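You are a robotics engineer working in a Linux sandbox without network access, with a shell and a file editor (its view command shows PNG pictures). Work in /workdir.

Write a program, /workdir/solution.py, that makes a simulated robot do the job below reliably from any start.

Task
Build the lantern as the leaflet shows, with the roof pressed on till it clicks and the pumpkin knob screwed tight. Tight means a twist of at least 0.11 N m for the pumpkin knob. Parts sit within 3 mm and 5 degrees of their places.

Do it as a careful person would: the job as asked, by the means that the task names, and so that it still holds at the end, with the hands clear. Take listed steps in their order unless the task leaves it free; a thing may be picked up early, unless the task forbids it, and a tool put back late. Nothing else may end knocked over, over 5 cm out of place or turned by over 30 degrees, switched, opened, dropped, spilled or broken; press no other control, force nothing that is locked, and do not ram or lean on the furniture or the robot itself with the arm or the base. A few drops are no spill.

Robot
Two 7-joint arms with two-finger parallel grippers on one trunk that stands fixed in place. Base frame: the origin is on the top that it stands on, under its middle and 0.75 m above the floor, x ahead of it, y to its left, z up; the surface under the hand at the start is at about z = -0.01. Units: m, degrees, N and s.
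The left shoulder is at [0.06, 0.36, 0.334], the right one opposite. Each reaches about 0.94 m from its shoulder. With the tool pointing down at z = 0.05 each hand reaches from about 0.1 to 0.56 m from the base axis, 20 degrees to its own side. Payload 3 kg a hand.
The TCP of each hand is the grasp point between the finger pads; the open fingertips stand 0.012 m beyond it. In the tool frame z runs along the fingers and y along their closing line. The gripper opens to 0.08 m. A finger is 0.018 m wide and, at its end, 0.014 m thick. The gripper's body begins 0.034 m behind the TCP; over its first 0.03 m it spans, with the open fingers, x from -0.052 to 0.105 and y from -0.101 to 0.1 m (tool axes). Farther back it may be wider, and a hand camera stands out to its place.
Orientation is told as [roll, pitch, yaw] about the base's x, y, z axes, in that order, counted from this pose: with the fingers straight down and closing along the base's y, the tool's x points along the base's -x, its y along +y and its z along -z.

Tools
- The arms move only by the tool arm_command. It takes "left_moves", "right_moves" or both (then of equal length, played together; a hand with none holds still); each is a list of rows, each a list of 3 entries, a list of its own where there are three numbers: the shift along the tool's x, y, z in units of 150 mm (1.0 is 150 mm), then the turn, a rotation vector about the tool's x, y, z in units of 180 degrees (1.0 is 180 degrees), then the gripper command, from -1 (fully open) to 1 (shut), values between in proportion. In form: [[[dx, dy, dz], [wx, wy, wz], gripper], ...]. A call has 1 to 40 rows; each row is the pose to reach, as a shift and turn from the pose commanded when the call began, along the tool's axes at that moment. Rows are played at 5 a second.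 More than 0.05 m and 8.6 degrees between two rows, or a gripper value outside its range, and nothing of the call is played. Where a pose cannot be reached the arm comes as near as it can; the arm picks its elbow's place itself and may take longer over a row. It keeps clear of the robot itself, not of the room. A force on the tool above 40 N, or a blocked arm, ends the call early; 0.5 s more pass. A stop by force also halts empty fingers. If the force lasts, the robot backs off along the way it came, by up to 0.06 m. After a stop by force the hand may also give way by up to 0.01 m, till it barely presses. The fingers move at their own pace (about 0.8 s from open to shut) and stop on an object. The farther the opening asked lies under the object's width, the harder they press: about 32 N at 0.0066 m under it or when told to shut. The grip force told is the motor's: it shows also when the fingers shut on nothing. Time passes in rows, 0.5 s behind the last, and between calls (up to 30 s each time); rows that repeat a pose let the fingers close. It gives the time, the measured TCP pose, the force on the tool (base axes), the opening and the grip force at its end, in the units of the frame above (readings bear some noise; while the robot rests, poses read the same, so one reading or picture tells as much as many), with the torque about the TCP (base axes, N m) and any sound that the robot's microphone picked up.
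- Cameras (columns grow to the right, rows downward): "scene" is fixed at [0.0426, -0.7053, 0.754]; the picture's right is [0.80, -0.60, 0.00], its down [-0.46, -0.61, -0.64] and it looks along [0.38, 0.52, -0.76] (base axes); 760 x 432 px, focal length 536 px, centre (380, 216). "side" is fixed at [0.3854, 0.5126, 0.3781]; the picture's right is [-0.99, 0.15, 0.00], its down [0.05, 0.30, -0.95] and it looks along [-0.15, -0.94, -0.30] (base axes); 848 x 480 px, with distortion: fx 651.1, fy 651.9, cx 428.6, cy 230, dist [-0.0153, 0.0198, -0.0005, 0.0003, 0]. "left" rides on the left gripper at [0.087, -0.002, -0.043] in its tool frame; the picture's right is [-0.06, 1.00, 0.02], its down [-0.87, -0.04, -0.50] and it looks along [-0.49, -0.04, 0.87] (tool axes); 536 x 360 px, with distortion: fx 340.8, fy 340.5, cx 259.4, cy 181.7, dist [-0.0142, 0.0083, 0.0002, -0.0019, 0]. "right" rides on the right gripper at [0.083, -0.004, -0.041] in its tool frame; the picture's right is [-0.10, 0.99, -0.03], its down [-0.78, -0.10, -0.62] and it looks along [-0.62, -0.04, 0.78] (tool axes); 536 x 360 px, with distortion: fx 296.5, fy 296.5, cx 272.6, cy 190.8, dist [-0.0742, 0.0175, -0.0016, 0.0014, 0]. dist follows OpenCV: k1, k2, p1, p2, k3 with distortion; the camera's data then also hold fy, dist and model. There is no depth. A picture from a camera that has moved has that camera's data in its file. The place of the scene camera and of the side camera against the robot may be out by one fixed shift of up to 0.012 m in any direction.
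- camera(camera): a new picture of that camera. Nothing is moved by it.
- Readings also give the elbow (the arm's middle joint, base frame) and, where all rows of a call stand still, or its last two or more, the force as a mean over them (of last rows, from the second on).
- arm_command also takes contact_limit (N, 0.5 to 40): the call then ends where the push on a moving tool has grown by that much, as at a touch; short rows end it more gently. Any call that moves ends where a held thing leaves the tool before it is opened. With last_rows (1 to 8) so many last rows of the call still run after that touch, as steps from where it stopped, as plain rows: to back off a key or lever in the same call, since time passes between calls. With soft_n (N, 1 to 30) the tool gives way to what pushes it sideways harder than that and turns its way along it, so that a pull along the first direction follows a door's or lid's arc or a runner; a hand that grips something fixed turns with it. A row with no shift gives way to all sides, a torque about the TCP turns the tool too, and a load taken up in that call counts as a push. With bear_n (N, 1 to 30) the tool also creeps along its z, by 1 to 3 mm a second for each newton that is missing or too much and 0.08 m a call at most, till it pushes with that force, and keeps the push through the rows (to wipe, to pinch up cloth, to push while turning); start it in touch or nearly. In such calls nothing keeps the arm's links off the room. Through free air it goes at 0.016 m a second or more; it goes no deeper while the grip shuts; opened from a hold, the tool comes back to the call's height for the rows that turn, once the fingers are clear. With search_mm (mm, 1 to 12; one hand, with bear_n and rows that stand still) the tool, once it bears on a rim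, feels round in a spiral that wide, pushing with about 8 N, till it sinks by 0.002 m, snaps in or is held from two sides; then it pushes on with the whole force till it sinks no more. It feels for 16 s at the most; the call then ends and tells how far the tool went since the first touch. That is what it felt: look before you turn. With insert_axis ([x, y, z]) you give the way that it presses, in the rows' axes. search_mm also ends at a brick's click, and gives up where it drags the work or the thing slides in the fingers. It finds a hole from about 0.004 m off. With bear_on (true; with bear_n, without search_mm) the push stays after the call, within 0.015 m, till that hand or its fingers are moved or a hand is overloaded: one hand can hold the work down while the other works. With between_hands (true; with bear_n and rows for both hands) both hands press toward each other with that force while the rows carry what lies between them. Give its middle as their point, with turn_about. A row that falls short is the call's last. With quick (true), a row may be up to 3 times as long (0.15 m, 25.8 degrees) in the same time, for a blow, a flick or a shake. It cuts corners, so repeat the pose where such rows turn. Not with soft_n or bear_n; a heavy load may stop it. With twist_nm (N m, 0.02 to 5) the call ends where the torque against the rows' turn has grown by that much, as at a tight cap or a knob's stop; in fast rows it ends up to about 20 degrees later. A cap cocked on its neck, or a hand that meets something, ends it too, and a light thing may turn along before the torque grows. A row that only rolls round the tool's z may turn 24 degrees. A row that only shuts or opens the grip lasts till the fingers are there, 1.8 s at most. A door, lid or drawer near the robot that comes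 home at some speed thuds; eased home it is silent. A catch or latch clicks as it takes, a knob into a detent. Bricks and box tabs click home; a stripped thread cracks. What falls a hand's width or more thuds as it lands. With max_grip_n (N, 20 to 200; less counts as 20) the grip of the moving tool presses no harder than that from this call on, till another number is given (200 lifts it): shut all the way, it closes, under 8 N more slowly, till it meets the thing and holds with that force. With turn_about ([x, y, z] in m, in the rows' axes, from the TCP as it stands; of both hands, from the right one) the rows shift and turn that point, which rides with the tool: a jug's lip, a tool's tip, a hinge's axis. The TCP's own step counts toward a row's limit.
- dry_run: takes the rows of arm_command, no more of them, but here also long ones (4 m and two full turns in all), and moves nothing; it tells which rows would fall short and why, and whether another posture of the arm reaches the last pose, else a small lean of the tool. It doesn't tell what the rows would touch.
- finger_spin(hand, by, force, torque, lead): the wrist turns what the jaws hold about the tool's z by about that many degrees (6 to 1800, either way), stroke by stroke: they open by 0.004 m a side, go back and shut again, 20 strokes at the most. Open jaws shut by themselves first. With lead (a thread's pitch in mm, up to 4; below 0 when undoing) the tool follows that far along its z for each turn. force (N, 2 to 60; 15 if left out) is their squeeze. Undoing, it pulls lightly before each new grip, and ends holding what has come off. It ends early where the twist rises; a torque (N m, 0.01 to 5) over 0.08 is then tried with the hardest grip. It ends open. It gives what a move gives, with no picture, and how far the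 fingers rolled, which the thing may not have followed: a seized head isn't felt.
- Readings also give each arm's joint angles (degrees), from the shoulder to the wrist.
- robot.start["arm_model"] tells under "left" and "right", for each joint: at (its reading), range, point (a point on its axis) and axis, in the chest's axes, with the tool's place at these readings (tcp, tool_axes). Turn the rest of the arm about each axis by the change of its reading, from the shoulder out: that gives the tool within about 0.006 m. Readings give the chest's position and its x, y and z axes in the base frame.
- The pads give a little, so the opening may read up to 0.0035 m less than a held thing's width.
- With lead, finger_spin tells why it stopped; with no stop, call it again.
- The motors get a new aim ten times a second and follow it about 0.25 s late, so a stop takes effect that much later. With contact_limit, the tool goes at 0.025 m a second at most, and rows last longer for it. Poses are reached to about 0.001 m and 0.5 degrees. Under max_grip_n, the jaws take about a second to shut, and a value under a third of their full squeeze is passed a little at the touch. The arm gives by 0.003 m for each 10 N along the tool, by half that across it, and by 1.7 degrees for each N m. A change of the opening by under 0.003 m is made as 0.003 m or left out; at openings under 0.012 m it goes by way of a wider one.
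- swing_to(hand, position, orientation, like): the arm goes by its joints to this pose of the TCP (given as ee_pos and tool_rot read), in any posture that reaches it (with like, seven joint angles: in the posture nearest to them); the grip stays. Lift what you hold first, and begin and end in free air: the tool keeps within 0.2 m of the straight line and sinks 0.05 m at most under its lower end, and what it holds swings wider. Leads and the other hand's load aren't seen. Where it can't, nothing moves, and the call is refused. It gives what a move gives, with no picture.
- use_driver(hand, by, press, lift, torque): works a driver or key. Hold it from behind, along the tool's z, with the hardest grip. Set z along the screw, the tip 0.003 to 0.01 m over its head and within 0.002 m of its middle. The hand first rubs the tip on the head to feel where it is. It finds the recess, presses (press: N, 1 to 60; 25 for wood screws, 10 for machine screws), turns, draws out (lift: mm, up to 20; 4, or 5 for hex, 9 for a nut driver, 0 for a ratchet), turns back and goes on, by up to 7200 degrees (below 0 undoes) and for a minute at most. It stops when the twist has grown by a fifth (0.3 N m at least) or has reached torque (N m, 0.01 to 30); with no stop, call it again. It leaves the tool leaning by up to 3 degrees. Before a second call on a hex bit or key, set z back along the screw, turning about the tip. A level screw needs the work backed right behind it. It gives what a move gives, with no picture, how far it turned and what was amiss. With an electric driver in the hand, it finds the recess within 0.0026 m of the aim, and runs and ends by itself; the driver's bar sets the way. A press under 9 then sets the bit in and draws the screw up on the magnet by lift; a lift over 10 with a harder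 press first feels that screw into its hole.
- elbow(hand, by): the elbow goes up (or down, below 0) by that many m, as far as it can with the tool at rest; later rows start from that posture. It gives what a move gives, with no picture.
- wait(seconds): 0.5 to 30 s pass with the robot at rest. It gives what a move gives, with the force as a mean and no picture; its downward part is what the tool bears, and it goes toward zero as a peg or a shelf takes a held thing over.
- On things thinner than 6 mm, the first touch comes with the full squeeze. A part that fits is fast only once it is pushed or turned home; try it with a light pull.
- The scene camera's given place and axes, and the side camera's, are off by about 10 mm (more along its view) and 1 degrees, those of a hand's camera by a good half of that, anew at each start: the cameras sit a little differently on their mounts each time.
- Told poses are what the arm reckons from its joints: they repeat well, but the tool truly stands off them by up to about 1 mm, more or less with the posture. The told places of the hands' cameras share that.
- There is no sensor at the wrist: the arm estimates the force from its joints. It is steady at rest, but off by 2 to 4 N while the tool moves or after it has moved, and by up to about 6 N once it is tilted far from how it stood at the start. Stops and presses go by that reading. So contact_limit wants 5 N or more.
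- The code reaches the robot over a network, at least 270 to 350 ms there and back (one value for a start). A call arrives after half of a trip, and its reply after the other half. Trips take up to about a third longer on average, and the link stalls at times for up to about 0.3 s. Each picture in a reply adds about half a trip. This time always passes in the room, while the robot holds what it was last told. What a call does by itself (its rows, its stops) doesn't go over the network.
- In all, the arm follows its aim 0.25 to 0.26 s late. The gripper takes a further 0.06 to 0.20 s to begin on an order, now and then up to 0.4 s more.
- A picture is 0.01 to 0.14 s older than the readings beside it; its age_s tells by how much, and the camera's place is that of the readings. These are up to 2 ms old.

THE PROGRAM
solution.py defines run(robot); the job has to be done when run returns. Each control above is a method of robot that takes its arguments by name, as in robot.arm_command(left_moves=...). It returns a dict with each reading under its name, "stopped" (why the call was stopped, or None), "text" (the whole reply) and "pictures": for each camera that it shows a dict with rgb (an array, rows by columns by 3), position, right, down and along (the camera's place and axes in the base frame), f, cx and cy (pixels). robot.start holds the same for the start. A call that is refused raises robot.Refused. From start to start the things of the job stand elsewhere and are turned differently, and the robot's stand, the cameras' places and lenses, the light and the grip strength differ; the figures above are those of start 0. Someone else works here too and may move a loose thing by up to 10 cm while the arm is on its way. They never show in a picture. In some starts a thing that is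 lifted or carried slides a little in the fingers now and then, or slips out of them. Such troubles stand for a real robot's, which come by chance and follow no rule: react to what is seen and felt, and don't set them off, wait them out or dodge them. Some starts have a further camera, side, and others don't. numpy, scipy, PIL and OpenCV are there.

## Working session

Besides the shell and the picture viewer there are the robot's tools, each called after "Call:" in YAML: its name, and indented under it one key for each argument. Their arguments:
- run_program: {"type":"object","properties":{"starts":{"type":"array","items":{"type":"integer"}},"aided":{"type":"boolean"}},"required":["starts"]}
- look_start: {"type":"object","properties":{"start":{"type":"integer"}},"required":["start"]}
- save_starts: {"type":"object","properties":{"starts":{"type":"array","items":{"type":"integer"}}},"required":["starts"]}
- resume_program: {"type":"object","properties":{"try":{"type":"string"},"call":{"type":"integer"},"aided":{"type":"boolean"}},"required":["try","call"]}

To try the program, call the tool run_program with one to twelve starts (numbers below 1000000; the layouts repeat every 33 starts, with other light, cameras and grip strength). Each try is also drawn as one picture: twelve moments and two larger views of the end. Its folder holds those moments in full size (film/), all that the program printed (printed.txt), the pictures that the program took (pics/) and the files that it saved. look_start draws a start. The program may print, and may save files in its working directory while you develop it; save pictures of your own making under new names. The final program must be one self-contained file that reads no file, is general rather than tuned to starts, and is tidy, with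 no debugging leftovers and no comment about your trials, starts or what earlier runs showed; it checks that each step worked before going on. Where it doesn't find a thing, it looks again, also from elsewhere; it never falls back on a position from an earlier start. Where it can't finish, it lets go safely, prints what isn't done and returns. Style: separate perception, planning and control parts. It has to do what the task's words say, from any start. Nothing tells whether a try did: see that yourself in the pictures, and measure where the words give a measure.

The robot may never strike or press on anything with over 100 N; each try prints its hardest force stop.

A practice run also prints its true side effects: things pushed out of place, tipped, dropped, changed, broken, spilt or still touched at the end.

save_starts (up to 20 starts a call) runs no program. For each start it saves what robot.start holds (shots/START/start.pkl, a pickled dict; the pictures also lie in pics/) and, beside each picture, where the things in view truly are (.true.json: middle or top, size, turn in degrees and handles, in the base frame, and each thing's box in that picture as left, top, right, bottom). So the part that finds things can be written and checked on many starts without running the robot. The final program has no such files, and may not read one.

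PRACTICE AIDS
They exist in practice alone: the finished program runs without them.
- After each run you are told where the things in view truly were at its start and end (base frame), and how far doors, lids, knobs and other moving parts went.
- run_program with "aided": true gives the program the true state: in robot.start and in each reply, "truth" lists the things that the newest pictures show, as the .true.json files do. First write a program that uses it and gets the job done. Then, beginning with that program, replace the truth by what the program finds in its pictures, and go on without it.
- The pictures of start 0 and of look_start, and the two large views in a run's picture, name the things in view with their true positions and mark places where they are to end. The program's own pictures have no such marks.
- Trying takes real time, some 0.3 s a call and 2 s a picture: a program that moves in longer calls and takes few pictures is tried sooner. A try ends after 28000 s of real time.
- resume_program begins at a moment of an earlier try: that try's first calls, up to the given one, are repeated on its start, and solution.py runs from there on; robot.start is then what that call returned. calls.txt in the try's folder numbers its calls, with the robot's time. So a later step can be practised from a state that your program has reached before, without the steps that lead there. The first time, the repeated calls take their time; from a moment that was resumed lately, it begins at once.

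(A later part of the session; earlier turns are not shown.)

Call:
run_program:
  starts: [0,3,4,6,8,9,10,11,12,13]
  aided: true

```text
start 0: the program ran to its end; ended at 880 s after 490 calls; force stops 0; side effects: none; picture: runs/025_start0/film.png
truly, at the start (base frame, m): lantern frame middle [0.293, -0.24, 0.036], turned -95.0 degrees; battery candle middle [0.054, -0.24, 0.026], turned -137.0 degrees; orange pane middle [0.349, 0.002, 0.035], turned 125.0 degrees; green pane middle [0.273, -0.05, 0.035], turned -55.0 degrees; purple pane middle [0.236, -0.076, 0.035], turned -55.0 degrees; yellow pane middle [0.315, -0.021, 0.035], turned 125.0 degrees; lantern roof middle [0.233, -0.436, 0.021], turned -85.0 degrees; pumpkin knob middle [0.328, -0.361, 0.005], turned -142.0 degrees; lantern leaflet middle [0.586, -0.286, 0.123], turned -97.0 degrees; thumb knob middle [0.406, 0.062, 0.01], turned 81.0 degrees; pane holder middle [0.294, -0.036, -0.001], turned -55.0 degrees; green spider leg middle [0.375, 0.139, 0.023], turned -95.0 degrees; sweet dish middle [0.481, 0.188, 0.005], turned 85.0 degrees; green spider leg middle [0.333, 0.142, 0.023], turned -95.0 degrees
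truly, at the end (base frame, m): lantern frame middle [0.293, -0.24, 0.036], turned -95.0 degrees; battery candle middle [0.292, -0.24, 0.04], turned 173.0 degrees; orange pane middle [0.245, -0.236, 0.043], turned 85.0 degrees; green pane middle [0.289, -0.288, 0.043], turned 175.0 degrees; purple pane middle [0.341, -0.244, 0.043], turned -95.0 degrees; yellow pane middle [0.297, -0.192, 0.043], turned -4.0 degrees; lantern roof middle [0.233, -0.436, 0.021], turned -85.0 degrees; pumpkin knob middle [0.328, -0.361, 0.005], turned -142.0 degrees; skeleton arm middle [0.217, -0.584, 0.086], turned -95.0 degrees; skeleton arm middle [0.173, -0.581, 0.086], turned -95.0 degrees; lantern leaflet middle [0.586, -0.286, 0.123], turned -97.0 degrees; skeleton leg middle [0.098, -0.554, 0.035], turned -95.0 degrees; pane holder middle [0.294, -0.036, -0.001], turned -55.0 degrees; limb holder middle [0.172, -0.585, 0.025], turned -95.0 degrees; skeleton leg middle [0.094, -0.602, 0.035], turned -95.0 degrees

start 3: the program ran to its end; ended at 531 s after 295 calls; force stops 0; side effects: none; picture: runs/025_start3/film.png
truly, at the start (base frame, m): lantern frame middle [0.296, -0.17, 0.04], turned 77.0 degrees; battery candle middle [0.126, -0.217, 0.029], turned 129.0 degrees; orange pane middle [0.374, -0.391, 0.038], turned 94.0 degrees; green pane middle [0.237, -0.401, 0.038], turned -86.0 degrees; purple pane middle [0.333, -0.394, 0.038], turned 94.0 degrees; yellow pane middle [0.283, -0.398, 0.038], turned -86.0 degrees; lantern roof middle [0.244, -0.01, 0.025], turned 94.0 degrees; pumpkin knob middle [0.156, -0.127, 0.008], turned 156.0 degrees; skeleton arm middle [0.191, -0.557, 0.089], turned -96.0 degrees; skeleton leaflet middle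 [0.397, -0.75, 0.126], turned -46.0 degrees; pane holder middle [0.308, -0.396, 0.003], turned -86.0 degrees; skeleton arm middle [0.147, -0.553, 0.089], turned -96.0 degrees; lantern leaflet middle [0.541, -0.267, 0.126], turned -91.0 degrees; limb holder middle [0.146, -0.556, 0.029], turned -96.0 degrees; thumb knob middle [0.421, 0.07, 0.013], turned 35.0 degrees; skeleton leg middle [0.072, -0.524, 0.038], turned -96.0 degrees
truly, at the end (base frame, m): lantern frame middle [0.296, -0.17, 0.04], turned 77.0 degrees; battery candle middle [0.295, -0.17, 0.043], turned 161.0 degrees; orange pane middle [0.396, -0.389, 0.038], turned 94.0 degrees; green pane middle [0.259, -0.399, 0.038], turned -86.0 degrees; purple pane middle [0.306, -0.123, 0.046], turned 167.0 degrees; yellow pane middle [0.249, -0.16, 0.046], turned -103.0 degrees; lantern roof middle [0.244, -0.01, 0.025], turned 94.0 degrees; pumpkin knob middle [0.156, -0.127, 0.008], turned 156.0 degrees; pane holder middle [0.332, -0.394, 0.003], turned -86.0 degrees; skeleton arm middle [0.191, -0.557, 0.089], turned -96.0 degrees; skeleton arm middle [0.147, -0.553, 0.089], turned -96.0 degrees; limb holder middle [0.146, -0.556, 0.029], turned -96.0 degrees; skeleton leg middle [0.072, -0.524, 0.038], turned -96.0 degrees; skeleton leg middle [0.067, -0.572, 0.038], turned -96.0 degrees; lantern leaflet middle [0.541, -0.267, 0.126], turned -91.0 degrees; skull middle [-0.019, -0.585, 0.017], turned -65.0 degrees

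start 4: the program ran to its end; ended at 386 s after 232 calls; force stops 0; side effects: none; picture: runs/025_start4/film.png
truly, at the start (base frame, m): lantern frame middle [0.303, -0.341, 0.041], turned 154.0 degrees; battery candle middle [0.123, -0.211, 0.03], turned -148.0 degrees; orange pane middle [0.38, -0.154, 0.039], turned 64.0 degrees; green pane middle [0.297, -0.114, 0.039], turned -116.0 degrees; purple pane middle [0.255, -0.094, 0.039], turned -116.0 degrees; yellow pane middle [0.342, -0.136, 0.039], turned 64.0 degrees; lantern roof middle [0.319, -0.567, 0.026], turned -111.0 degrees; pumpkin knob middle [0.117, -0.459, 0.009], turned 154.0 degrees; lantern leaflet middle [0.537, -0.37, 0.127], turned -90.0 degrees; skeleton arm middle [0.179, -0.692, 0.09], turned -96.0 degrees; thumb knob middle [0.463, -0.077, 0.014], turned 128.0 degrees; skeleton arm middle [0.136, -0.688, 0.09], turned -96.0 degrees; skeleton leaflet middle [0.361, -0.863, 0.127], turned -121.0 degrees; limb holder middle [0.135, -0.691, 0.03], turned -96.0 degrees; sweet dish middle [0.456, 0.093, 0.009], turned 94.0 degrees; green spider leg middle [0.355, 0.027, 0.027], turned -96.0 degrees
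truly, at the end (base frame, m): lantern frame middle [0.303, -0.341, 0.041], turned 154.0 degrees; battery candle middle [0.303, -0.341, 0.044], turned 110.0 degrees; orange pane middle [0.38, -0.154, 0.039], turned 64.0 degrees; green pane middle [0.297, -0.114, 0.039], turned -116.0 degrees; purple pane middle [0.255, -0.094, 0.039], turned -116.0 degrees; yellow pane middle [0.26, -0.32, 0.047], turned 64.0 degrees; lantern roof middle [0.319, -0.567, 0.026], turned -111.0 degrees; pumpkin knob middle [0.117, -0.459, 0.009], turned 154.0 degrees; pane holder middle [0.319, -0.125, 0.004], turned -116.0 degrees; lantern leaflet middle [0.537, -0.37, 0.127], turned -90.0 degrees; thumb knob middle [0.463, -0.077, 0.014], turned 128.0 degrees; green spider leg middle [0.313, 0.031, 0.027], turned -96.0 degrees; green spider leg middle [0.355, 0.027, 0.027], turned -96.0 degrees; green spider leg middle [0.271, 0.036, 0.027], turned -96.0 degrees; green spider leg middle [0.23, 0.04, 0.027], turned -96.0 degrees; green leg holder middle [0.295, 0.062, 0.007], turned -96.0 degrees

start 6: the program ran to its end; ended at 977 s after 546 calls; force stops 0; side effects: lantern knob is still touched; picture: runs/025_start6/film.png
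truly, at the start (base frame, m): lantern frame middle [0.357, -0.325, 0.037], turned -130.0 degrees; battery candle middle [0.176, -0.439, 0.027], turned -105.0 degrees; orange pane middle [0.243, -0.536, 0.036], turned 87.0 degrees; green pane middle [0.339, -0.541, 0.036], turned 87.0 degrees; purple pane middle [0.289, -0.539, 0.036], turned -93.0 degrees; yellow pane middle [0.381, -0.544, 0.036], turned -93.0 degrees; lantern roof middle [0.297, -0.146, 0.022], turned -92.0 degrees; pumpkin knob middle [0.065, -0.478, 0.006], turned 48.0 degrees; skeleton arm middle [0.279, -0.69, 0.087], turned -86.0 degrees; pane holder middle [0.314, -0.54, 0.0], turned -93.0 degrees; thumb knob middle [0.424, -0.017, 0.011], turned 82.0 degrees; skeleton arm middle [0.235, -0.693, 0.087], turned -86.0 degrees; green spider leg middle [0.325, 0.048, 0.024], turned -86.0 degrees; sweet dish middle [0.424, 0.098, 0.006], turned 94.0 degrees; limb holder middle [0.235, -0.697, 0.026], turned -86.0 degrees; lantern leaflet middle [0.579, -0.281, 0.124], turned -94.0 degrees
truly, at the end (base frame, m): lantern frame middle [0.374, -0.328, 0.037], turned -65.0 degrees; battery candle middle [0.356, -0.325, 0.031], turned -52.0 degrees; orange pane middle [0.395, -0.371, 0.044], turned -155.0 degrees; green pane middle [0.418, -0.307, 0.044], turned -65.0 degrees; purple pane middle [0.354, -0.285, 0.044], turned 25.0 degrees; yellow pane middle [0.33, -0.349, 0.044], turned 115.0 degrees; lantern roof middle [0.499, 0.359, 0.868], turned 127.0 degrees; pumpkin knob middle [0.473, 0.36, 0.901], turned -107.0 degrees; skeleton leg middle [0.157, -0.678, 0.036], turned -86.0 degrees; skeleton arm middle [0.235, -0.693, 0.087], turned -86.0 degrees; skeleton leg middle [0.16, -0.726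, 0.036], turned -86.0 degrees; skull middle [0.018, -0.717, 0.014], turned -96.0 degrees; skeleton arm middle [0.279, -0.69, 0.087], turned -86.0 degrees; limb holder middle [0.235, -0.697, 0.026], turned -86.0 degrees; vertebra middle [0.021, -0.813, -0.003], turned -60.0 degrees; vertebra middle [0.084, -0.887, -0.003], turned -141.0 degrees

start 8: the program ran to its end; ended at 1088 s after 672 calls; force stops 0; side effects: none; picture: runs/025_start8/film.png
truly, at the start (base frame, m): lantern frame middle [0.303, -0.141, 0.041], turned 98.0 degrees; battery candle middle [0.078, -0.141, 0.031], turned -23.0 degrees; orange pane middle [0.237, -0.009, 0.04], turned 97.0 degrees; green pane middle [0.374, 0.007, 0.04], turned -83.0 degrees; purple pane middle [0.333, 0.002, 0.04], turned 97.0 degrees; yellow pane middle [0.28, -0.004, 0.039], turned -83.0 degrees; lantern roof middle [0.338, -0.4, 0.026], turned 178.0 degrees; pumpkin knob middle [0.169, -0.209, 0.01], turned -137.0 degrees; lantern leaflet middle [0.57, -0.097, 0.128], turned -80.0 degrees; skeleton arm middle [0.303, -0.553, 0.091], turned -85.0 degrees; skeleton arm middle [0.259, -0.557, 0.091], turned -85.0 degrees; skeleton leaflet middle [0.506, -0.683, 0.128], turned -78.0 degrees; thumb knob middle [0.366, 0.096, 0.015], turned 110.0 degrees; limb holder middle [0.259, -0.561, 0.03], turned -85.0 degrees; pane holder middle [0.308, -0.001, 0.004], turned -83.0 degrees; skeleton leg middle [0.18, -0.545, 0.04], turned -85.0 degrees
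truly, at the end (base frame, m): lantern frame middle [0.303, -0.14, 0.041], turned 91.0 degrees; battery candle middle [0.303, -0.14, 0.045], turned -170.0 degrees; orange pane middle [0.254, -0.142, 0.048], turned 92.0 degrees; green pane middle [0.305, -0.188, 0.048], turned -178.0 degrees; purple pane middle [0.351, -0.138, 0.048], turned 92.0 degrees; yellow pane middle [0.301, -0.092, 0.048], turned -178.0 degrees; lantern roof middle [0.303, -0.14, 0.111], turned -89.0 degrees; pumpkin knob middle [0.303, -0.14, 0.148], turned 104.0 degrees; pane holder middle [0.308, -0.001, 0.004], turned -83.0 degrees; lantern leaflet middle [0.57, -0.097, 0.128], turned -80.0 degrees; thumb knob middle [0.366, 0.096, 0.015], turned 110.0 degrees; green spider leg middle [0.203, 0.174, 0.028], turned -85.0 degrees; green spider leg middle [0.286, 0.182, 0.028], turned -85.0 degrees; green spider leg middle [0.245, 0.178, 0.028], turned -85.0 degrees; green spider leg middle [0.328, 0.186, 0.028], turned -85.0 degrees; skeleton leg middle [0.18, -0.545, 0.04], turned -85.0 degrees

start 9: the program ran to its end; ended at 928 s after 526 calls; force stops 0; side effects: lantern knob is still touched; picture: runs/025_start9/film.png
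truly, at the start (base frame, m): lantern frame middle [0.409, -0.189, 0.04], turned 75.0 degrees; battery candle middle [0.335, -0.371, 0.03], turned 93.0 degrees; orange pane middle [0.324, 0.011, 0.039], turned 123.0 degrees; green pane middle [0.366, 0.038, 0.039], turned 123.0 degrees; purple pane middle [0.285, -0.014, 0.039], turned -57.0 degrees; yellow pane middle [0.401, 0.061, 0.039], turned -57.0 degrees; lantern roof middle [0.175, -0.213, 0.025], turned 173.0 degrees; pumpkin knob middle [0.386, -0.412, 0.009], turned 55.0 degrees; lantern leaflet middle [0.592, -0.126, 0.127], turned -84.0 degrees; skeleton arm middle [0.285, -0.547, 0.09], turned -88.0 degrees; thumb knob middle [0.415, 0.145, 0.014], turned 134.0 degrees; pane holder middle [0.345, 0.025, 0.003], turned -57.0 degrees; skeleton arm middle [0.241, -0.549, 0.09], turned -88.0 degrees; skeleton leaflet middle [0.503, -0.665, 0.127], turned -84.0 degrees; green spider leg middle [0.35, 0.19, 0.027], turned -88.0 degrees; limb holder middle [0.241, -0.553, 0.029], turned -88.0 degrees
truly, at the end (base frame, m): lantern frame middle [0.466, 0.44, 0.04], turned -96.0 degrees; battery candle middle [0.483, 0.419, 0.036], turned -134.0 degrees; orange pane middle [0.472, 0.488, 0.047], turned 174.0 degrees; green pane middle [0.418, 0.446, 0.047], turned -96.0 degrees; purple pane middle [0.461, 0.392, 0.047], turned 174.0 degrees; yellow pane middle [0.514, 0.435, 0.047], turned 84.0 degrees; lantern roof middle [0.488, 0.361, 0.494], turned -35.0 degrees; pumpkin knob middle [0.491, 0.36, 0.536], turned 145.0 degrees; skeleton leg middle [0.165, -0.58, 0.039], turned -88.0 degrees; skull middle [0.082, -0.61, 0.017], turned -46.0 degrees; skeleton leg middle [0.163, -0.532, 0.039], turned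 -88.0 degrees; skeleton arm middle [0.241, -0.549, 0.09], turned -88.0 degrees; vertebra middle [0.011, -0.688, 0.0], turned -83.0 degrees; stone tomb middle [0.187, -0.762, 0.083], turned -72.0 degrees; vertebra middle [0.055, -0.784, 0.0], turned -54.0 degrees; skeleton arm middle [0.285, -0.547, 0.09], turned -88.0 degrees

start 10: the program ran to its end; ended at 78 s after 66 calls; force stops 0; side effects: none; picture: runs/025_start10/film.png
truly, at the start (base frame, m): lantern frame middle [0.357, -0.206, 0.038], turned -120.0 degrees; battery candle middle [0.125, -0.452, 0.028], turned -62.0 degrees; orange pane middle [0.341, -0.033, 0.037], turned 87.0 degrees; green pane middle [0.433, -0.038, 0.037], turned -93.0 degrees; purple pane middle [0.392, -0.036, 0.037], turned 87.0 degrees; yellow pane middle [0.295, -0.031, 0.037], turned -93.0 degrees; lantern roof middle [0.347, -0.378, 0.023], turned 101.0 degrees; pumpkin knob middle [0.184, -0.254, 0.007], turned -102.0 degrees; lantern leaflet middle [0.584, -0.275, 0.125], turned -88.0 degrees; pane holder middle [0.366, -0.034, 0.001], turned -93.0 degrees; thumb knob middle [0.377, 0.14, 0.012], turned 112.0 degrees; green spider leg middle [0.329, 0.166, 0.025], turned -87.0 degrees; sweet dish middle [0.429, 0.213, 0.007], turned 93.0 degrees; green spider leg middle [0.287, 0.164, 0.025], turned -87.0 degrees; green spider leg middle [0.246, 0.162, 0.025], turned -87.0 degrees; green leg holder middle [0.265, 0.192, 0.005], turned -87.0 degrees
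truly, at the end (base frame, m): lantern frame middle [0.357, -0.206, 0.038], turned -120.0 degrees; battery candle middle [0.125, -0.452, 0.028], turned -62.0 degrees; orange pane middle [0.341, -0.033, 0.037], turned 87.0 degrees; green pane middle [0.433, -0.038, 0.037], turned -93.0 degrees; purple pane middle [0.392, -0.036, 0.037], turned 87.0 degrees; yellow pane middle [0.295, -0.031, 0.037], turned -93.0 degrees; lantern roof middle [0.347, -0.378, 0.023], turned 101.0 degrees; pumpkin knob middle [0.184, -0.254, 0.007], turned -102.0 degrees; skeleton leg middle [0.148, -0.605, 0.037], turned -87.0 degrees; skeleton arm middle [0.224, -0.573, 0.088], turned -87.0 degrees; skeleton leg middle [0.146, -0.557, 0.037], turned -87.0 degrees; green spider leg middle [0.204, 0.16, 0.025], turned -87.0 degrees; skull middle [0.011, -0.622, 0.015], turned -129.0 degrees; green spider leg middle [0.246, 0.162, 0.025], turned -87.0 degrees; skeleton arm middle [0.268, -0.571, 0.088], turned -87.0 degrees; green spider leg middle [0.287, 0.164, 0.025], turned -87.0 degrees

start 11: the program ran to its end; ended at 1120 s after 672 calls; force stops 0; side effects: none; picture: runs/025_start11/film.png
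truly, at the start (base frame, m): lantern frame middle [0.321, -0.126, 0.038], turned 6.0 degrees; battery candle middle [0.209, -0.137, 0.027], turned -135.0 degrees; orange pane middle [0.368, 0.053, 0.036], turned -79.0 degrees; green pane middle [0.409, 0.061, 0.036], turned -79.0 degrees; purple pane middle [0.273, 0.035, 0.036], turned -79.0 degrees; yellow pane middle [0.319, 0.043, 0.036], turned -79.0 degrees; lantern roof middle [0.356, -0.291, 0.023], turned 18.0 degrees; pumpkin knob middle [0.204, -0.346, 0.006], turned 164.0 degrees; lantern leaflet middle [0.569, -0.094, 0.124], turned -89.0 degrees; thumb knob middle [0.389, 0.167, 0.011], turned 116.0 degrees; pane holder middle [0.343, 0.048, 0.001], turned -79.0 degrees; sweet dish middle [0.431, 0.259, 0.006], turned 93.0 degrees; green spider leg middle [0.331, 0.211, 0.024], turned -87.0 degrees; skeleton arm middle [0.28, -0.527, 0.087], turned -87.0 degrees; skeleton arm middle [0.236, -0.53, 0.087], turned -87.0 degrees; green spider leg middle [0.289, 0.208, 0.024], turned -87.0 degrees
truly, at the end (base frame, m): lantern frame middle [0.32, -0.126, 0.038], turned 1.0 degrees; battery candle middle [0.32, -0.125, 0.041], turned -134.0 degrees; orange pane middle [0.272, -0.126, 0.044], turned -89.0 degrees; green pane middle [0.321, -0.173, 0.044], turned -179.0 degrees; purple pane middle [0.368, -0.125, 0.044], turned -89.0 degrees; yellow pane middle [0.319, -0.077, 0.044], turned -179.0 degrees; lantern roof middle [0.32, -0.126, 0.108], turned 91.0 degrees; pumpkin knob middle [0.32, -0.126, 0.145], turned 99.0 degrees; pane holder middle [0.343, 0.048, 0.001], turned -79.0 degrees; lantern leaflet middle [0.569, -0.094, 0.124], turned -89.0 degrees; skeleton arm middle [0.28, -0.527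, 0.087], turned -87.0 degrees; thumb knob middle [0.389, 0.167, 0.011], turned 116.0 degrees; skeleton arm middle [0.236, -0.53, 0.087], turned -87.0 degrees; green spider leg middle [0.289, 0.208, 0.024], turned -87.0 degrees; green spider leg middle [0.331, 0.211, 0.024], turned -87.0 degrees; green spider leg middle [0.247, 0.206, 0.024], turned -87.0 degrees

start 12: the program ran to its end; ended at 399 s after 236 calls; force stops 0; side effects: none; picture: runs/025_start12/film.png
truly, at the start (base frame, m): lantern frame middle [0.236, -0.244, 0.039], turned 139.0 degrees; battery candle middle [0.406, -0.17, 0.029], turned 59.0 degrees; orange pane middle [0.342, -0.459, 0.038], turned 59.0 degrees; green pane middle [0.224, -0.388, 0.038], turned -121.0 degrees; purple pane middle [0.307, -0.437, 0.038], turned 59.0 degrees; yellow pane middle [0.263, -0.411, 0.038], turned -121.0 degrees; lantern roof middle [0.308, -0.027, 0.024], turned -113.0 degrees; pumpkin knob middle [0.362, -0.272, 0.008], turned -106.0 degrees; lantern leaflet middle [0.571, -0.306, 0.126], turned -101.0 degrees; pane holder middle [0.285, -0.424, 0.002], turned -121.0 degrees; skeleton arm middle [0.207, -0.585, 0.089], turned -96.0 degrees; thumb knob middle [0.416, 0.071, 0.013], turned 126.0 degrees; skeleton arm middle [0.163, -0.58, 0.089], turned -96.0 degrees; skeleton leaflet middle [0.383, -0.74, 0.126], turned -114.0 degrees; green spider leg middle [0.375, 0.136, 0.026], turned -96.0 degrees; sweet dish middle [0.48, 0.168, 0.008], turned 84.0 degrees
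truly, at the end (base frame, m): lantern frame middle [0.236, -0.244, 0.039], turned 139.0 degrees; battery candle middle [0.236, -0.244, 0.043], turned 77.0 degrees; orange pane middle [0.341, -0.458, 0.038], turned 59.0 degrees; green pane middle [0.223, -0.387, 0.038], turned -121.0 degrees; purple pane middle [0.268, -0.208, 0.046], turned 140.0 degrees; yellow pane middle [0.2, -0.213, 0.046], turned -130.0 degrees; lantern roof middle [0.308, -0.027, 0.024], turned -113.0 degrees; pumpkin knob middle [0.362, -0.272, 0.008], turned -106.0 degrees; thumb knob middle [0.416, 0.071, 0.013], turned 126.0 degrees; green spider leg middle [0.375, 0.136, 0.026], turned -96.0 degrees; green spider leg middle [0.333, 0.14, 0.026], turned -96.0 degrees; pane holder middle [0.284, -0.424, 0.002], turned -121.0 degrees; green spider leg middle [0.291, 0.144, 0.026], turned -96.0 degrees; green spider leg middle [0.249, 0.148, 0.026], turned -96.0 degrees; sweet dish middle [0.48, 0.168, 0.008], turned 84.0 degrees; green leg holder middle [0.315, 0.17, 0.006], turned -96.0 degrees

start 13: the program ran to its end; ended at 1205 s after 730 calls; force stops 0; side effects: none; picture: runs/025_start13/film.png
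truly, at the start (base frame, m): lantern frame middle [0.344, -0.138, 0.045], turned -159.0 degrees; battery candle middle [0.216, -0.283, 0.034], turned 149.0 degrees; orange pane middle [0.179, 0.047, 0.044], turned 86.0 degrees; green pane middle [0.133, 0.05, 0.044], turned -94.0 degrees; purple pane middle [0.229, 0.044, 0.044], turned 86.0 degrees; yellow pane middle [0.27, 0.041, 0.044], turned -94.0 degrees; lantern roof middle [0.35, -0.302, 0.03], turned -1.0 degrees; pumpkin knob middle [0.256, -0.189, 0.013], turned -92.0 degrees; lantern leaflet middle [0.583, -0.105, 0.132], turned -81.0 degrees; skeleton arm middle [0.277, -0.496, 0.095], turned -84.0 degrees; skeleton arm middle [0.233, -0.501, 0.095], turned -84.0 degrees; limb holder middle [0.233, -0.505, 0.034], turned -84.0 degrees; skeleton leg middle [0.154, -0.489, 0.044], turned -84.0 degrees; thumb knob middle [0.412, 0.148, 0.018], turned 115.0 degrees; skeleton leaflet middle [0.475, -0.668, 0.132], turned -90.0 degrees; skeleton leg middle [0.159, -0.537, 0.044], turned -84.0 degrees
truly, at the end (base frame, m): lantern frame middle [0.343, -0.138, 0.045], turned -165.0 degrees; battery candle middle [0.343, -0.138, 0.048], turned -180.0 degrees; orange pane middle [0.296, -0.15, 0.052], turned 105.0 degrees; green pane middle [0.356, -0.184, 0.052], turned -165.0 degrees; purple pane middle [0.39, -0.124, 0.052], turned 105.0 degrees; yellow pane middle [0.33, -0.092, 0.052], turned -165.0 degrees; lantern roof middle [0.343, -0.138, 0.115], turned -75.0 degrees; pumpkin knob middle [0.343, -0.138, 0.152], turned 133.0 degrees; lantern leaflet middle [0.583, -0.105, 0.132], turned -81.0 degrees; pane holder middle [0.202, 0.046, 0.008], turned -94.0 degrees; skeleton leg middle [0.154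, -0.489, 0.044], turned -84.0 degrees; thumb knob middle [0.412, 0.148, 0.018], turned 115.0 degrees; skeleton arm middle [0.233, -0.501, 0.095], turned -84.0 degrees; skeleton arm middle [0.277, -0.496, 0.095], turned -84.0 degrees; limb holder middle [0.233, -0.505, 0.034], turned -84.0 degrees; skeleton leg middle [0.159, -0.537, 0.044], turned -84.0 degrees
```

```bash
cd /workdir; ./dg
```

```text
start0 [candle@68] [yellow@141] !the yellow pane was not where it had been@189 [purple@246] [green@289] [orange@336] [roof@385] !the roof was not where it had been@409 !the roof was not where it had been@425 !the roof was not where it had been@442 !the roof was not where it had been@458 !the roof was not where it had been@474 !the roof was not where it had been@490 Done: ['candle', 'yellow pane', 'purple pane', 'green pane', 'orange pane']@490
start3 [candle@67] [yellow@106] !the yellow pane was not where it had been@126 [purple@167] [green@222] !the left hand was stopped on its way to the green pane@246 !the left hand was stopped on its way to the green pane@255 !the right hand was stopped on its way to the green pane@268 !the right hand was stopped on its way to the green pane@277 !the left hand was stopped on its way to the green pane@288 !the left hand cannot get at the green pane that way@295 Done: ['candle', 'yellow pane', 'purple pane']@295
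start4 [candle@67] [yellow@115] !the yellow pane is not seated@177 !the yellow pane was not where it had been@192 !the yellow pane was not where it had been@202 !the yellow pane was not where it had been@212 !the yellow pane was not where it had been@222 !the yellow pane was not where it had been@232 Done: ['candle']@232
start6 [candle@64] [yellow@131] [purple@192] [green@233] [orange@289] [roof@333] ~'snap'}@377 [knob@383] !the knob was not where it had been@400 ref@440 !the knob is not seated@471 ~'pop'}@492 !the frame is not to be found@546 Done: ['candle', 'yellow pane', 'purple pane', 'green pane', 'orange pane', 'roof']@546
start8 [candle@65] [yellow@103] [purple@155] [green@201] [orange@246] [roof@288] ref@291 ~'snap'}@355 [knob@361] Done: ['candle', 'yellow pane', 'purple pane', 'green pane', 'orange pane', 'roof', 'knob']@672
start9 [candle@67] [yellow@110] [purple@166] [green@227] [orange@267] [roof@316] !the frame was not where it had been@346 ref@349 ~'snap'}@375 [knob@380] !the knob is not seated@444 ~'pop, thud'}@471 !the frame is not to be found@526 Done: ['candle', 'yellow pane', 'purple pane', 'green pane', 'orange pane', 'roof']@526
start10 [candle@66] !neither hand can get the candle to its seat@66 !neither hand can get the candle to its seat@66 Done: []@66
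start11 [candle@65] [yellow@116] [purple@173] [green@224] [orange@274] [roof@320] ~'snap'}@364 [knob@370] Done: ['candle', 'yellow pane', 'purple pane', 'green pane', 'orange pane', 'roof', 'knob']@672
start12 [candle@68] !the candle was not where it had been@80 [yellow@126] ref@154 [purple@185] [green@236] !neither hand can get the green pane to its seat@236 !neither hand can get the green pane to its seat@236 Done: ['candle', 'yellow pane', 'purple pane']@236
start13 [candle@66] [yellow@112] [purple@161] [green@210] [orange@265] [roof@329] ref@346 ~'snap'}@383 [knob@389] ref@392 Done: ['candle', 'yellow pane', 'purple pane', 'green pane', 'orange pane', 'roof', 'knob']@730
```

```bash
cd /workdir && ls && wc -l src/*.py exp/dev.py && cat mk dg sh ed.py | head -120
```

```text
__pycache__
dg
ed.py
exp
fy.py
k2.py
k3.py
lay.py
lib.py
mk
mont.py
old
ov.py
p5
pics
pr
runs
sh
shots
solution.py
src
start0
sw.py
sw2.py
sw3.py
sw4.py
sw5.py
sw6.py
sw7.py
swP.npy
t1.py
t2.py
t3.py
t4.py
t5.py
t5lib.py
t6.py
t7.py
t8.py
top.py
v
why.py
zm.py
   118 src/00_head.py
    95 src/10_shapes.py
    47 src/12_parts.py
    98 src/14_kinematics.py
   103 src/15_robot.py
   111 src/20_view.py
   133 src/22_belief.py
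   112 src/24_search.py
    83 src/26_relief.py
   135 src/28_scene.py
   152 src/30_space.py
   267 src/32_planner.py
    99 src/40_rig.py
   133 src/42_mover.py
   301 src/44_builder.py
    49 exp/dev.py
  2036 total
#!/bin/bash
# mk [extra files]: builds solution.py from src plus extras
cd /workdir; cat src/*.py "$@" > solution.py; python3 -m py_compile solution.py
#!/usr/bin/env python3
"""dg [RUN] : digest of all starts of a run"""
import glob,sys,re
run=sys.argv[1] if len(sys.argv)>1 else sorted(glob.glob('/workdir/runs/*'))[-1].split('/')[-1][:3]
for d in sorted(glob.glob(f'/workdir/runs/{int(run):03d}_*'),key=lambda d:int(re.findall(r'\d+',d)[1])):
    t=open(d+'/printed.txt').read(); out=[]; last=None; n='0'
    for l in t.splitlines():
        if m:=re.match(r'  #(\d+)',l): n=m[1]
        if m:=re.match(r'STEP (\w+).* at (\d+)',l):
            if m[1]!=last: out.append(f'[{m[1]}@{m[2]}]'); last=m[1]
        elif 'REFUSED' in l: out+=[f'ref@{n}']*(not out or not out[-1].startswith('ref@'))
        elif l.startswith('  #') and (m:=re.search(r"'stopped': '[^:]*: (.{0,28})",l)): out.append(f'<{m[1]}@{n}>')
        elif l.startswith('  #') and (m:=re.search(r"'heard': (.{0,28})",l)): out.append(f'~{m[1]}@{n}')
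        elif l.startswith('CRASH'): out.append('\n'+'\n'.join(x for x in t[t.index('CRASH'):].strip().splitlines()[-7:] if '^^' not in x)); break
        elif l.strip() and not l.startswith((' ','stroke')): out.append(l.replace('Setback: ','!')[:110]+'@'+n)
    print(d.split('_')[-1],' '.join(out))
#!/bin/bash
# sh START : printed.txt of the latest run of that start
d=$(ls -d /workdir/runs/*_start$1 | tail -1); grep -v '^ *$' $d/printed.txt | sed 's/arm_command/go/; s/, /,/g'
import glob
def _find(a):
    hits=[f for f in glob.glob('/workdir/src/*.py')+['/workdir/exp/dev.py'] for _ in range(open(f).read().count(a))]
    if len(hits)!=1: print('EDIT FAILED',len(hits),repr(a[:90])); return None,None
    return hits[0],open(hits[0]).read()
def sub(a,b):
    f,s=_find(a)
    if f: open(f,'w').write(s.replace(a,b))
def span(a,z,b):
    f,s=_find(a)
    if f:
        i=s.index(a); j=s.find(z,i+1) if z else len(s)
        if j<0: print('EDIT FAILED end',repr(z)); open('/tmp/lost.txt','w').write(b); return
        open(f,'w').write(s[:i]+b+s[j:])
    else: open('/tmp/lost.txt','w').write(b)
```

```bash
cd /workdir && cat src/44_builder.py
```

```text
def rim_of(name):
    """Points round the part's foot, in its frame."""
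    half = SHAPES[name].high
    return np.array([(half[0], 0, 0), (-half[0], 0, 0), (0, half[1], 0), (0, -half[1], 0)])


def nearest_alike(name, place, now):
    """Of the poses in which the part looks as it does in the place, the one nearest to its present pose."""
    spin = yaw_of(inverse(place) @ now)
    return place @ pose(rot=turn(2, spin - wrap(spin, 2 * np.pi / SYMMETRY[name]) * (SYMMETRY[name] < 24)))


class Builder:
    """The steps of the job."""

    RUN_UP = nudge(spread(6, 6, 0, 1.5, 1.5, 2))
    POISE, PROBE = 0.0025, 0.004
    AIMS = [nudge(spread(x, y, 0, yaw=yaw)) for x, y, yaw in
            ((0, 0, 0), (0, 0, 0), (0, 0.5, 0), (0, -0.5, 0), (0.7, 0, 0), (-0.7, 0, 0), (0, 0, 0.8), (0, 0, -0.8))]

    def __init__(self, robot):
        self.rig, self.scene = Rig(robot), Scene()
        self.planner = Planner(self.rig.arms, self.scene)
        self.mover = Mover(self.rig, self.scene, self.planner)
        self.watcher = Watcher(self.mover)
        self.done, self.stopovers = [], []

    def holding(self, hand, name):
        width = HANDLING[name].width
        return max(width - 0.005, 0.5 * width) < self.rig.width(hand) < width + 0.003

    def check_grip(self, hand, name):
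        if not self.holding(hand, name):
            self.mover.note(hand)
            DEBUG("slip", name, self)
            self.scene.leave(name, *self.scene.taken_from)
            self.scene.unsettle(name)
            raise Setback(f"the {name} slipped out of the fingers")

    def confirm(self, hands, *names):
        """Looks at the parts; a thing that has moved is found again, and the step starts afresh."""
        for name in self.watcher.look(hands, *names):
            if self.scene.belief.parents[name] != "grip":
                self.watcher.relocate(self.scene.base_of(name))
            raise Setback(f"the {name} was not where it had been")

    def seize(self, move):
        """Closes the fingers on a part, after two looks at it on the way in."""
        rig, scene, hand, name = self.rig, self.scene, move.hand, move.name
        rig.grip(hand, HANDLING[name].opening)
        planned = standing(scene.belief.place(name)) @ move.grasp
        self.mover.travel(hand, move.postures)
        for distance in (NEAR, 0):
            self.confirm([hand], name)
            tool = standing(scene.belief.place(name)) @ move.grasp
            if gap(tool, planned)[0] > 0.008:
                raise Setback(f"the {name} has shifted")
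            around = pose((scene.belief.place(name) @ move.grasp)[:3, 3], tool[:3, :3])
            if distance and not rig.can_go(hand, backed(tool, distance), tool, shifted(tool, HOP * UP)):
                self.planner.refused[hand].append(planned)
                raise Setback(f"the {hand} hand cannot get at the {name} that way")
            if rig.go(hand, backed(around, distance), step=0.005, contact_limit=10):
                rig.go(hand, backed(tool, APPROACH))
                self.planner.refused[hand].append(planned)
                raise Setback(f"the {hand} hand was stopped on its way to the {name}")
        if name in PANES:
            rig.go(hand, tool, step=0.003)
        rig.grip(hand, 0)
        if not self.holding(hand, name):
            rig.grip(hand, HANDLING[name].opening)
            rig.go(hand, backed(tool, APPROACH))
            raise Setback(f"the fingers missed the {name}")

    def pick(self, move):
        self.seize(move)
        self.scene.take(move.hand, move.name, move.grasp)
        raised = shifted(self.rig.aim[move.hand], HOP * UP)
        self.rig.go(move.hand, raised, backed(raised, APPROACH - HOP), step=0.008)
        self.check_grip(move.hand, move.name)

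    def let_go(self, hand, name):
        self.rig.grip(hand, HANDLING[name].width + 0.013)
        raised = shifted(self.rig.aim[hand], HOP * UP)
        self.rig.go(hand, raised, backed(raised, 0.045))

    def drag(self, move):
        """Slides the frame or the holder over the table by a part that stands in it."""
        belief = self.scene.belief
        carrier, shift = self.scene.base_of(move.name), (move.place - standing(belief.place(move.name)))[:3, 3]
        self.seize(move)
        start = self.rig.tool(move.hand)
        self.rig.go(move.hand, shifted(self.rig.aim[move.hand], shift), step=0.003, contact_limit=22)
        moved = (self.rig.tool(move.hand) - start)[:3, 3] * (1, 1, 0)
        self.scene.belief.poses[carrier] = shifted(self.scene.belief.poses[carrier], moved)
        for part in self.scene.belief.children(carrier):
            self.scene.unsettle(part)
        self.let_go(move.hand, move.name)
        self.confirm([move.hand], move.name)

    def put_aside(self, hand, name):
        """Stands the held part on a free spot of the table."""
        rig, scene = self.rig, self.scene
        moves = (self.planner.set_down(hand, name, spot, False) for spot in self.stopovers + self.planner.free_spots(name, 8))
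        move = next(filter(None, moves), None)
        if move is None:
            raise Setback(f"the {name} cannot be set down")
        self.stopovers = []
        self.mover.travel(hand, move.postures)
        self.check_grip(hand, name)
        scene.unsettle(name)
        self.watcher.look([hand], name)
        tool = move.place @ scene.grasp(name)
        if not rig.go(hand, shifted(tool, 0.02 * UP), shifted(tool, 0.005 * UP), step=0.005, contact_limit=10):
            rig.go(hand, tool, step=0.001, contact_limit=10)
        scene.leave(name, "table", inverse(scene.belief.place("table")) @ move.place)
        self.let_go(hand, name)

    def watch_joint(self, move):
        """Brings the other hand's camera to where it sees the part meet its seat from a second side."""
        mouth = shifted(move.place, (HANDLING[move.name].entry + self.POISE) * UP)
        tool, arm = mouth @ move.grasp, self.rig.arms[move.hand]
        own_side = unit(tool[:3, 0] * (1, 1, 0))
        poised = arm.follow(move.postures[-1:], tool[None])[0] + np.outer(STROKE if move.name == "knob" else 0, np.eye(7)[6])
        rise = {"candle": 0.5, "roof": 0.25, "knob": 0.25}.get(move.name, 0.45)
        targets = apply(mouth, rim_of(move.name) * (0.5 if move.name == "roof" else 1))

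        def wish(outward):
            return 4 * ramp(abs(outward @ own_side), 0.45, 1) + 5 * ramp(abs(outward[:, 2] - rise), 0.1, 0.6)

        postures = self.planner.viewpoints(other(move.hand), self.rig.joints(other(move.hand)),
                                           np.vstack([self.rig.joints(move.hand), move.postures, poised]), targets, 0.19, wish)
        return [move.hand] + [other(move.hand)] * self.mover.visit(other(move.hand), postures)

    def misfit(self, name, height=0.0, offset=pose()):
        """The pose at that height over the part's seat, and the way from the rim of its foot to there."""
        now = self.scene.belief.place(name)
        goal = nearest_alike(name, shifted(self.scene.seat(name) @ offset, height * UP), now)
        return goal, apply(goal, rim_of(name)) - apply(now, rim_of(name))

    def heights(self, name):
        """How high the rim of the part's foot is over its seat."""
        return -self.misfit(name)[1][:, 2]

    def seated(self, name):
        distance, angle = gap(self.misfit(name)[0], self.scene.belief.place(name))
        return distance < 0.0025 and angle < 4.5 * DEG

    def review(self, hand, name, eyes, slip):
        """Measures the held part and the one that takes it afresh."""
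        self.check_grip(hand, name)
        self.scene.unsettle(name, slip)
        self.scene.unsettle(SEATS[name][0], 0.2 * slip)
        self.confirm(eyes, name, SEATS[name][0])

    def line_up(self, hand, name, eyes, offset):
        """Poises the part just over its seat. Each try runs up the same way, so that the joints' friction repeats."""
        rig, height = self.rig, HANDLING[name].entry + self.POISE
        for attempt in range(7):
            goal, off = self.misfit(name, height + 0.004 * (attempt == 0), offset)
            DEBUG("misfit", name, off)
            if attempt > 1 and np.hypot(*off.T[:2]).max() < (0.16 + 0.03 * attempt) * MM and abs(off[:, 2]).max() < MM:
                return
            tool = goal @ inverse(self.scene.belief.place(name)) @ rig.aim[hand]
            tool = blend(rig.aim[hand], tool, 1 if attempt < 2 or abs(off).max() > 1.5 * MM else 0.65)
            rig.go(hand, shifted(tool @ self.RUN_UP, 0.016 * UP), shifted(tool, 0.008 * UP), tool, step=0.005, hold=2)
            self.review(hand, name, eyes, 0.1)

    def sink(self, hand, name, height, **options):
        return self.rig.go(hand, shifted(self.rig.aim[hand], (height - self.heights(name).mean()) * UP), **options)

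    def insert(self, hand, name, eyes):
        """Brings the held part into its seat. Later tries aim a little to the sides."""
        rig, entry = self.rig, HANDLING[name].entry
        drive_home = {"roof": self.press, "knob": self.start_thread}.get(name, self.lower)
        for offset in self.AIMS:
            self.line_up(hand, name, eyes, offset)
            poised = rig.aim[hand]
            self.sink(hand, name, entry - self.PROBE, step=0.002, hold=2)
            self.review(hand, name, eyes, 0.5)
            DEBUG("depth", name, self.misfit(name, entry)[1])
            if self.heights(name).max() < entry - 1.5 * MM and drive_home(hand, name, eyes):
                return
            rig.go(hand, shifted(poised, 0.004 * UP), step=0.004)
            self.review(hand, name, eyes, 1)
        raise Setback(f"the {name} does not go into its seat")

    def lower(self, hand, name, eyes):
        """Slides the part down its seat. Tells whether it got there."""
        for _ in range(4):
            before = self.heights(name).mean()
            if not self.sink(hand, name, 0.7 * MM, step=0.004, contact_limit=14):
                return True
            self.review(hand, name, eyes, 1)
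            if self.heights(name).mean() > before - 0.003:
                break
        return self.heights(name).max() < 0.002

    def press(self, hand, name, eyes):
        """Presses the roof on, harder and harder. Tells whether it clicked."""
        rig = self.rig
        rig.clicked = False
        seated = shifted(rig.aim[hand], -self.heights(name).mean() * UP)
        for depth in np.arange(0.002, 0.016, 0.002):
            if rig.go(hand, shifted(seated, -depth * UP), step=0.002, hold=2) or rig.clicked:
                break
        rig.go(hand, shifted(rig.aim[hand], rig.force(hand)[2] * rig.GIVE * UP), step=0.003)
        return rig.clicked

    def start_thread(self, hand, name, eyes):
        """Gives the knob its first turn."""
        axis = pose(self.scene.belief.place(name)[:3, 3])
        return not self.rig.go(hand, axis @ pose(rot=turn(2, STROKE[-1])) @ inverse(axis) @ self.rig.aim[hand])

    def stroke(self, hand, name, eyes, middle):
        """Turns the knob on by one grip, in short steps near its seat. Tells whether the lantern turned along."""
        rig, scene, height = self.rig, self.scene, max(self.heights(name).mean(), 0)
        angles = STROKE if height < 2.2 * MM else STROKE[[0, -1]]
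        heights = height + LEAD * (angles - angles[0]) * (4 if height > 4.8 * MM else 1)
        tools = pose(scene.seat(name)[:3, 3] + np.outer(heights, UP), turn(2, angles)) @ middle
        rig.grip(hand, HANDLING[name].opening)
        rig.go(hand, tools[0])
        rig.grip(hand, 0)
        if not self.holding(hand, name):
            raise Setback(f"the {name} came off its stud")
        for tool, angle in zip(tools[1:], np.diff(angles)):
            rig.go(hand, tool, hold=2)
            scene.lower(name, -LEAD * angle)
            along = scene.turned_along(self.watcher.views(*eyes), angle)
            DEBUG("stroke", self.heights(name)[:1], round(along / DEG, 1), rig.twist(hand))
            if along < -3 * DEG:
                return True
        return False

    def screw(self, hand, name, eyes):
        """Runs the knob down and on until the whole lantern turns with it, or the fingers slip round it.

        Either takes at least twice the twist that is asked for.
        """
        yaw = yaw_of(self.rig.aim[hand] @ pose(rot=TOOL_DOWN)) - STROKE[-1]
        middle = upright(0, 0, 0, yaw) @ grasps(name)[1][0, 0]
        if not any(self.stroke(hand, name, eyes, middle) for _ in range(28)) and self.heights(name).mean() > 1.5 * MM:
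            raise Setback("the knob does not run down")

    def fit(self, move):
        """Takes the held part to its seat and leaves it there."""
        scene, hand, name = self.scene, move.hand, move.name
        carrier, local = SEATS[name]
        self.mover.travel(hand, move.postures)
        eyes = self.watch_joint(move)
        self.review(hand, name, eyes, 1)
        self.insert(hand, name, eyes)
        scene.leave(name, carrier, shifted(local, self.heights(name).mean() * (name == "knob") * UP))
        if name == "knob":
            self.screw(hand, name, eyes)
        self.let_go(hand, name)
        self.confirm(eyes, name)
        DEBUG("seated", name, self.misfit(name)[1])
        if not self.seated(name):
            raise Setback(f"the {name} is not seated")
        self.done.append(name)

    def advance(self, name):
        """Does the next thing that brings the part nearer to its seat."""
        scene, planner = self.scene, self.planner
        hand = next(filter(scene.held, HANDS), None)
        if hand:
            move = None if self.stopovers else planner.set_down(hand, name, scene.seat(name), True)
            return self.fit(move) if move else self.put_aside(hand, name)
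        shove = planner.shove(name)
        if shove:
            return self.drag(shove)
        move = planner.transfer(name, standing(scene.belief.place(name)), scene.seat(name))
        relay = planner.relay(name) if price(move) > 4 and name not in PANES else None
        DEBUG("plan", name, move, relay)
        self.stopovers = [relay.place] if price(relay) + 1 < price(move) else []
        if not (move or relay):
            raise Setback(f"neither hand can get the {name} to its seat")
        return self.pick(relay if self.stopovers else move)

    def build(self):
        for hand in HANDS:
            tool = self.rig.aim[hand]
            self.rig.go(hand, shifted(tool, max(0.42 - tool[2, 3], 0) * UP), step=0.03)
        self.watcher.survey()
        for name in SEATS:
            setbacks = 0
            while name not in self.done:
                DEBUG("step", name, self)
                try:
                    self.advance(name)
                except Setback as setback:
                    print("Setback:", setback)
                    setbacks += 1 + 3 * ("into its seat" in str(setback) or "neither" in str(setback))
                    if setbacks > 5 or "to be found" in str(setback):
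                        return


def run(robot):
    builder = Builder(robot)
    builder.build()
    print("Done:", builder.done)
```

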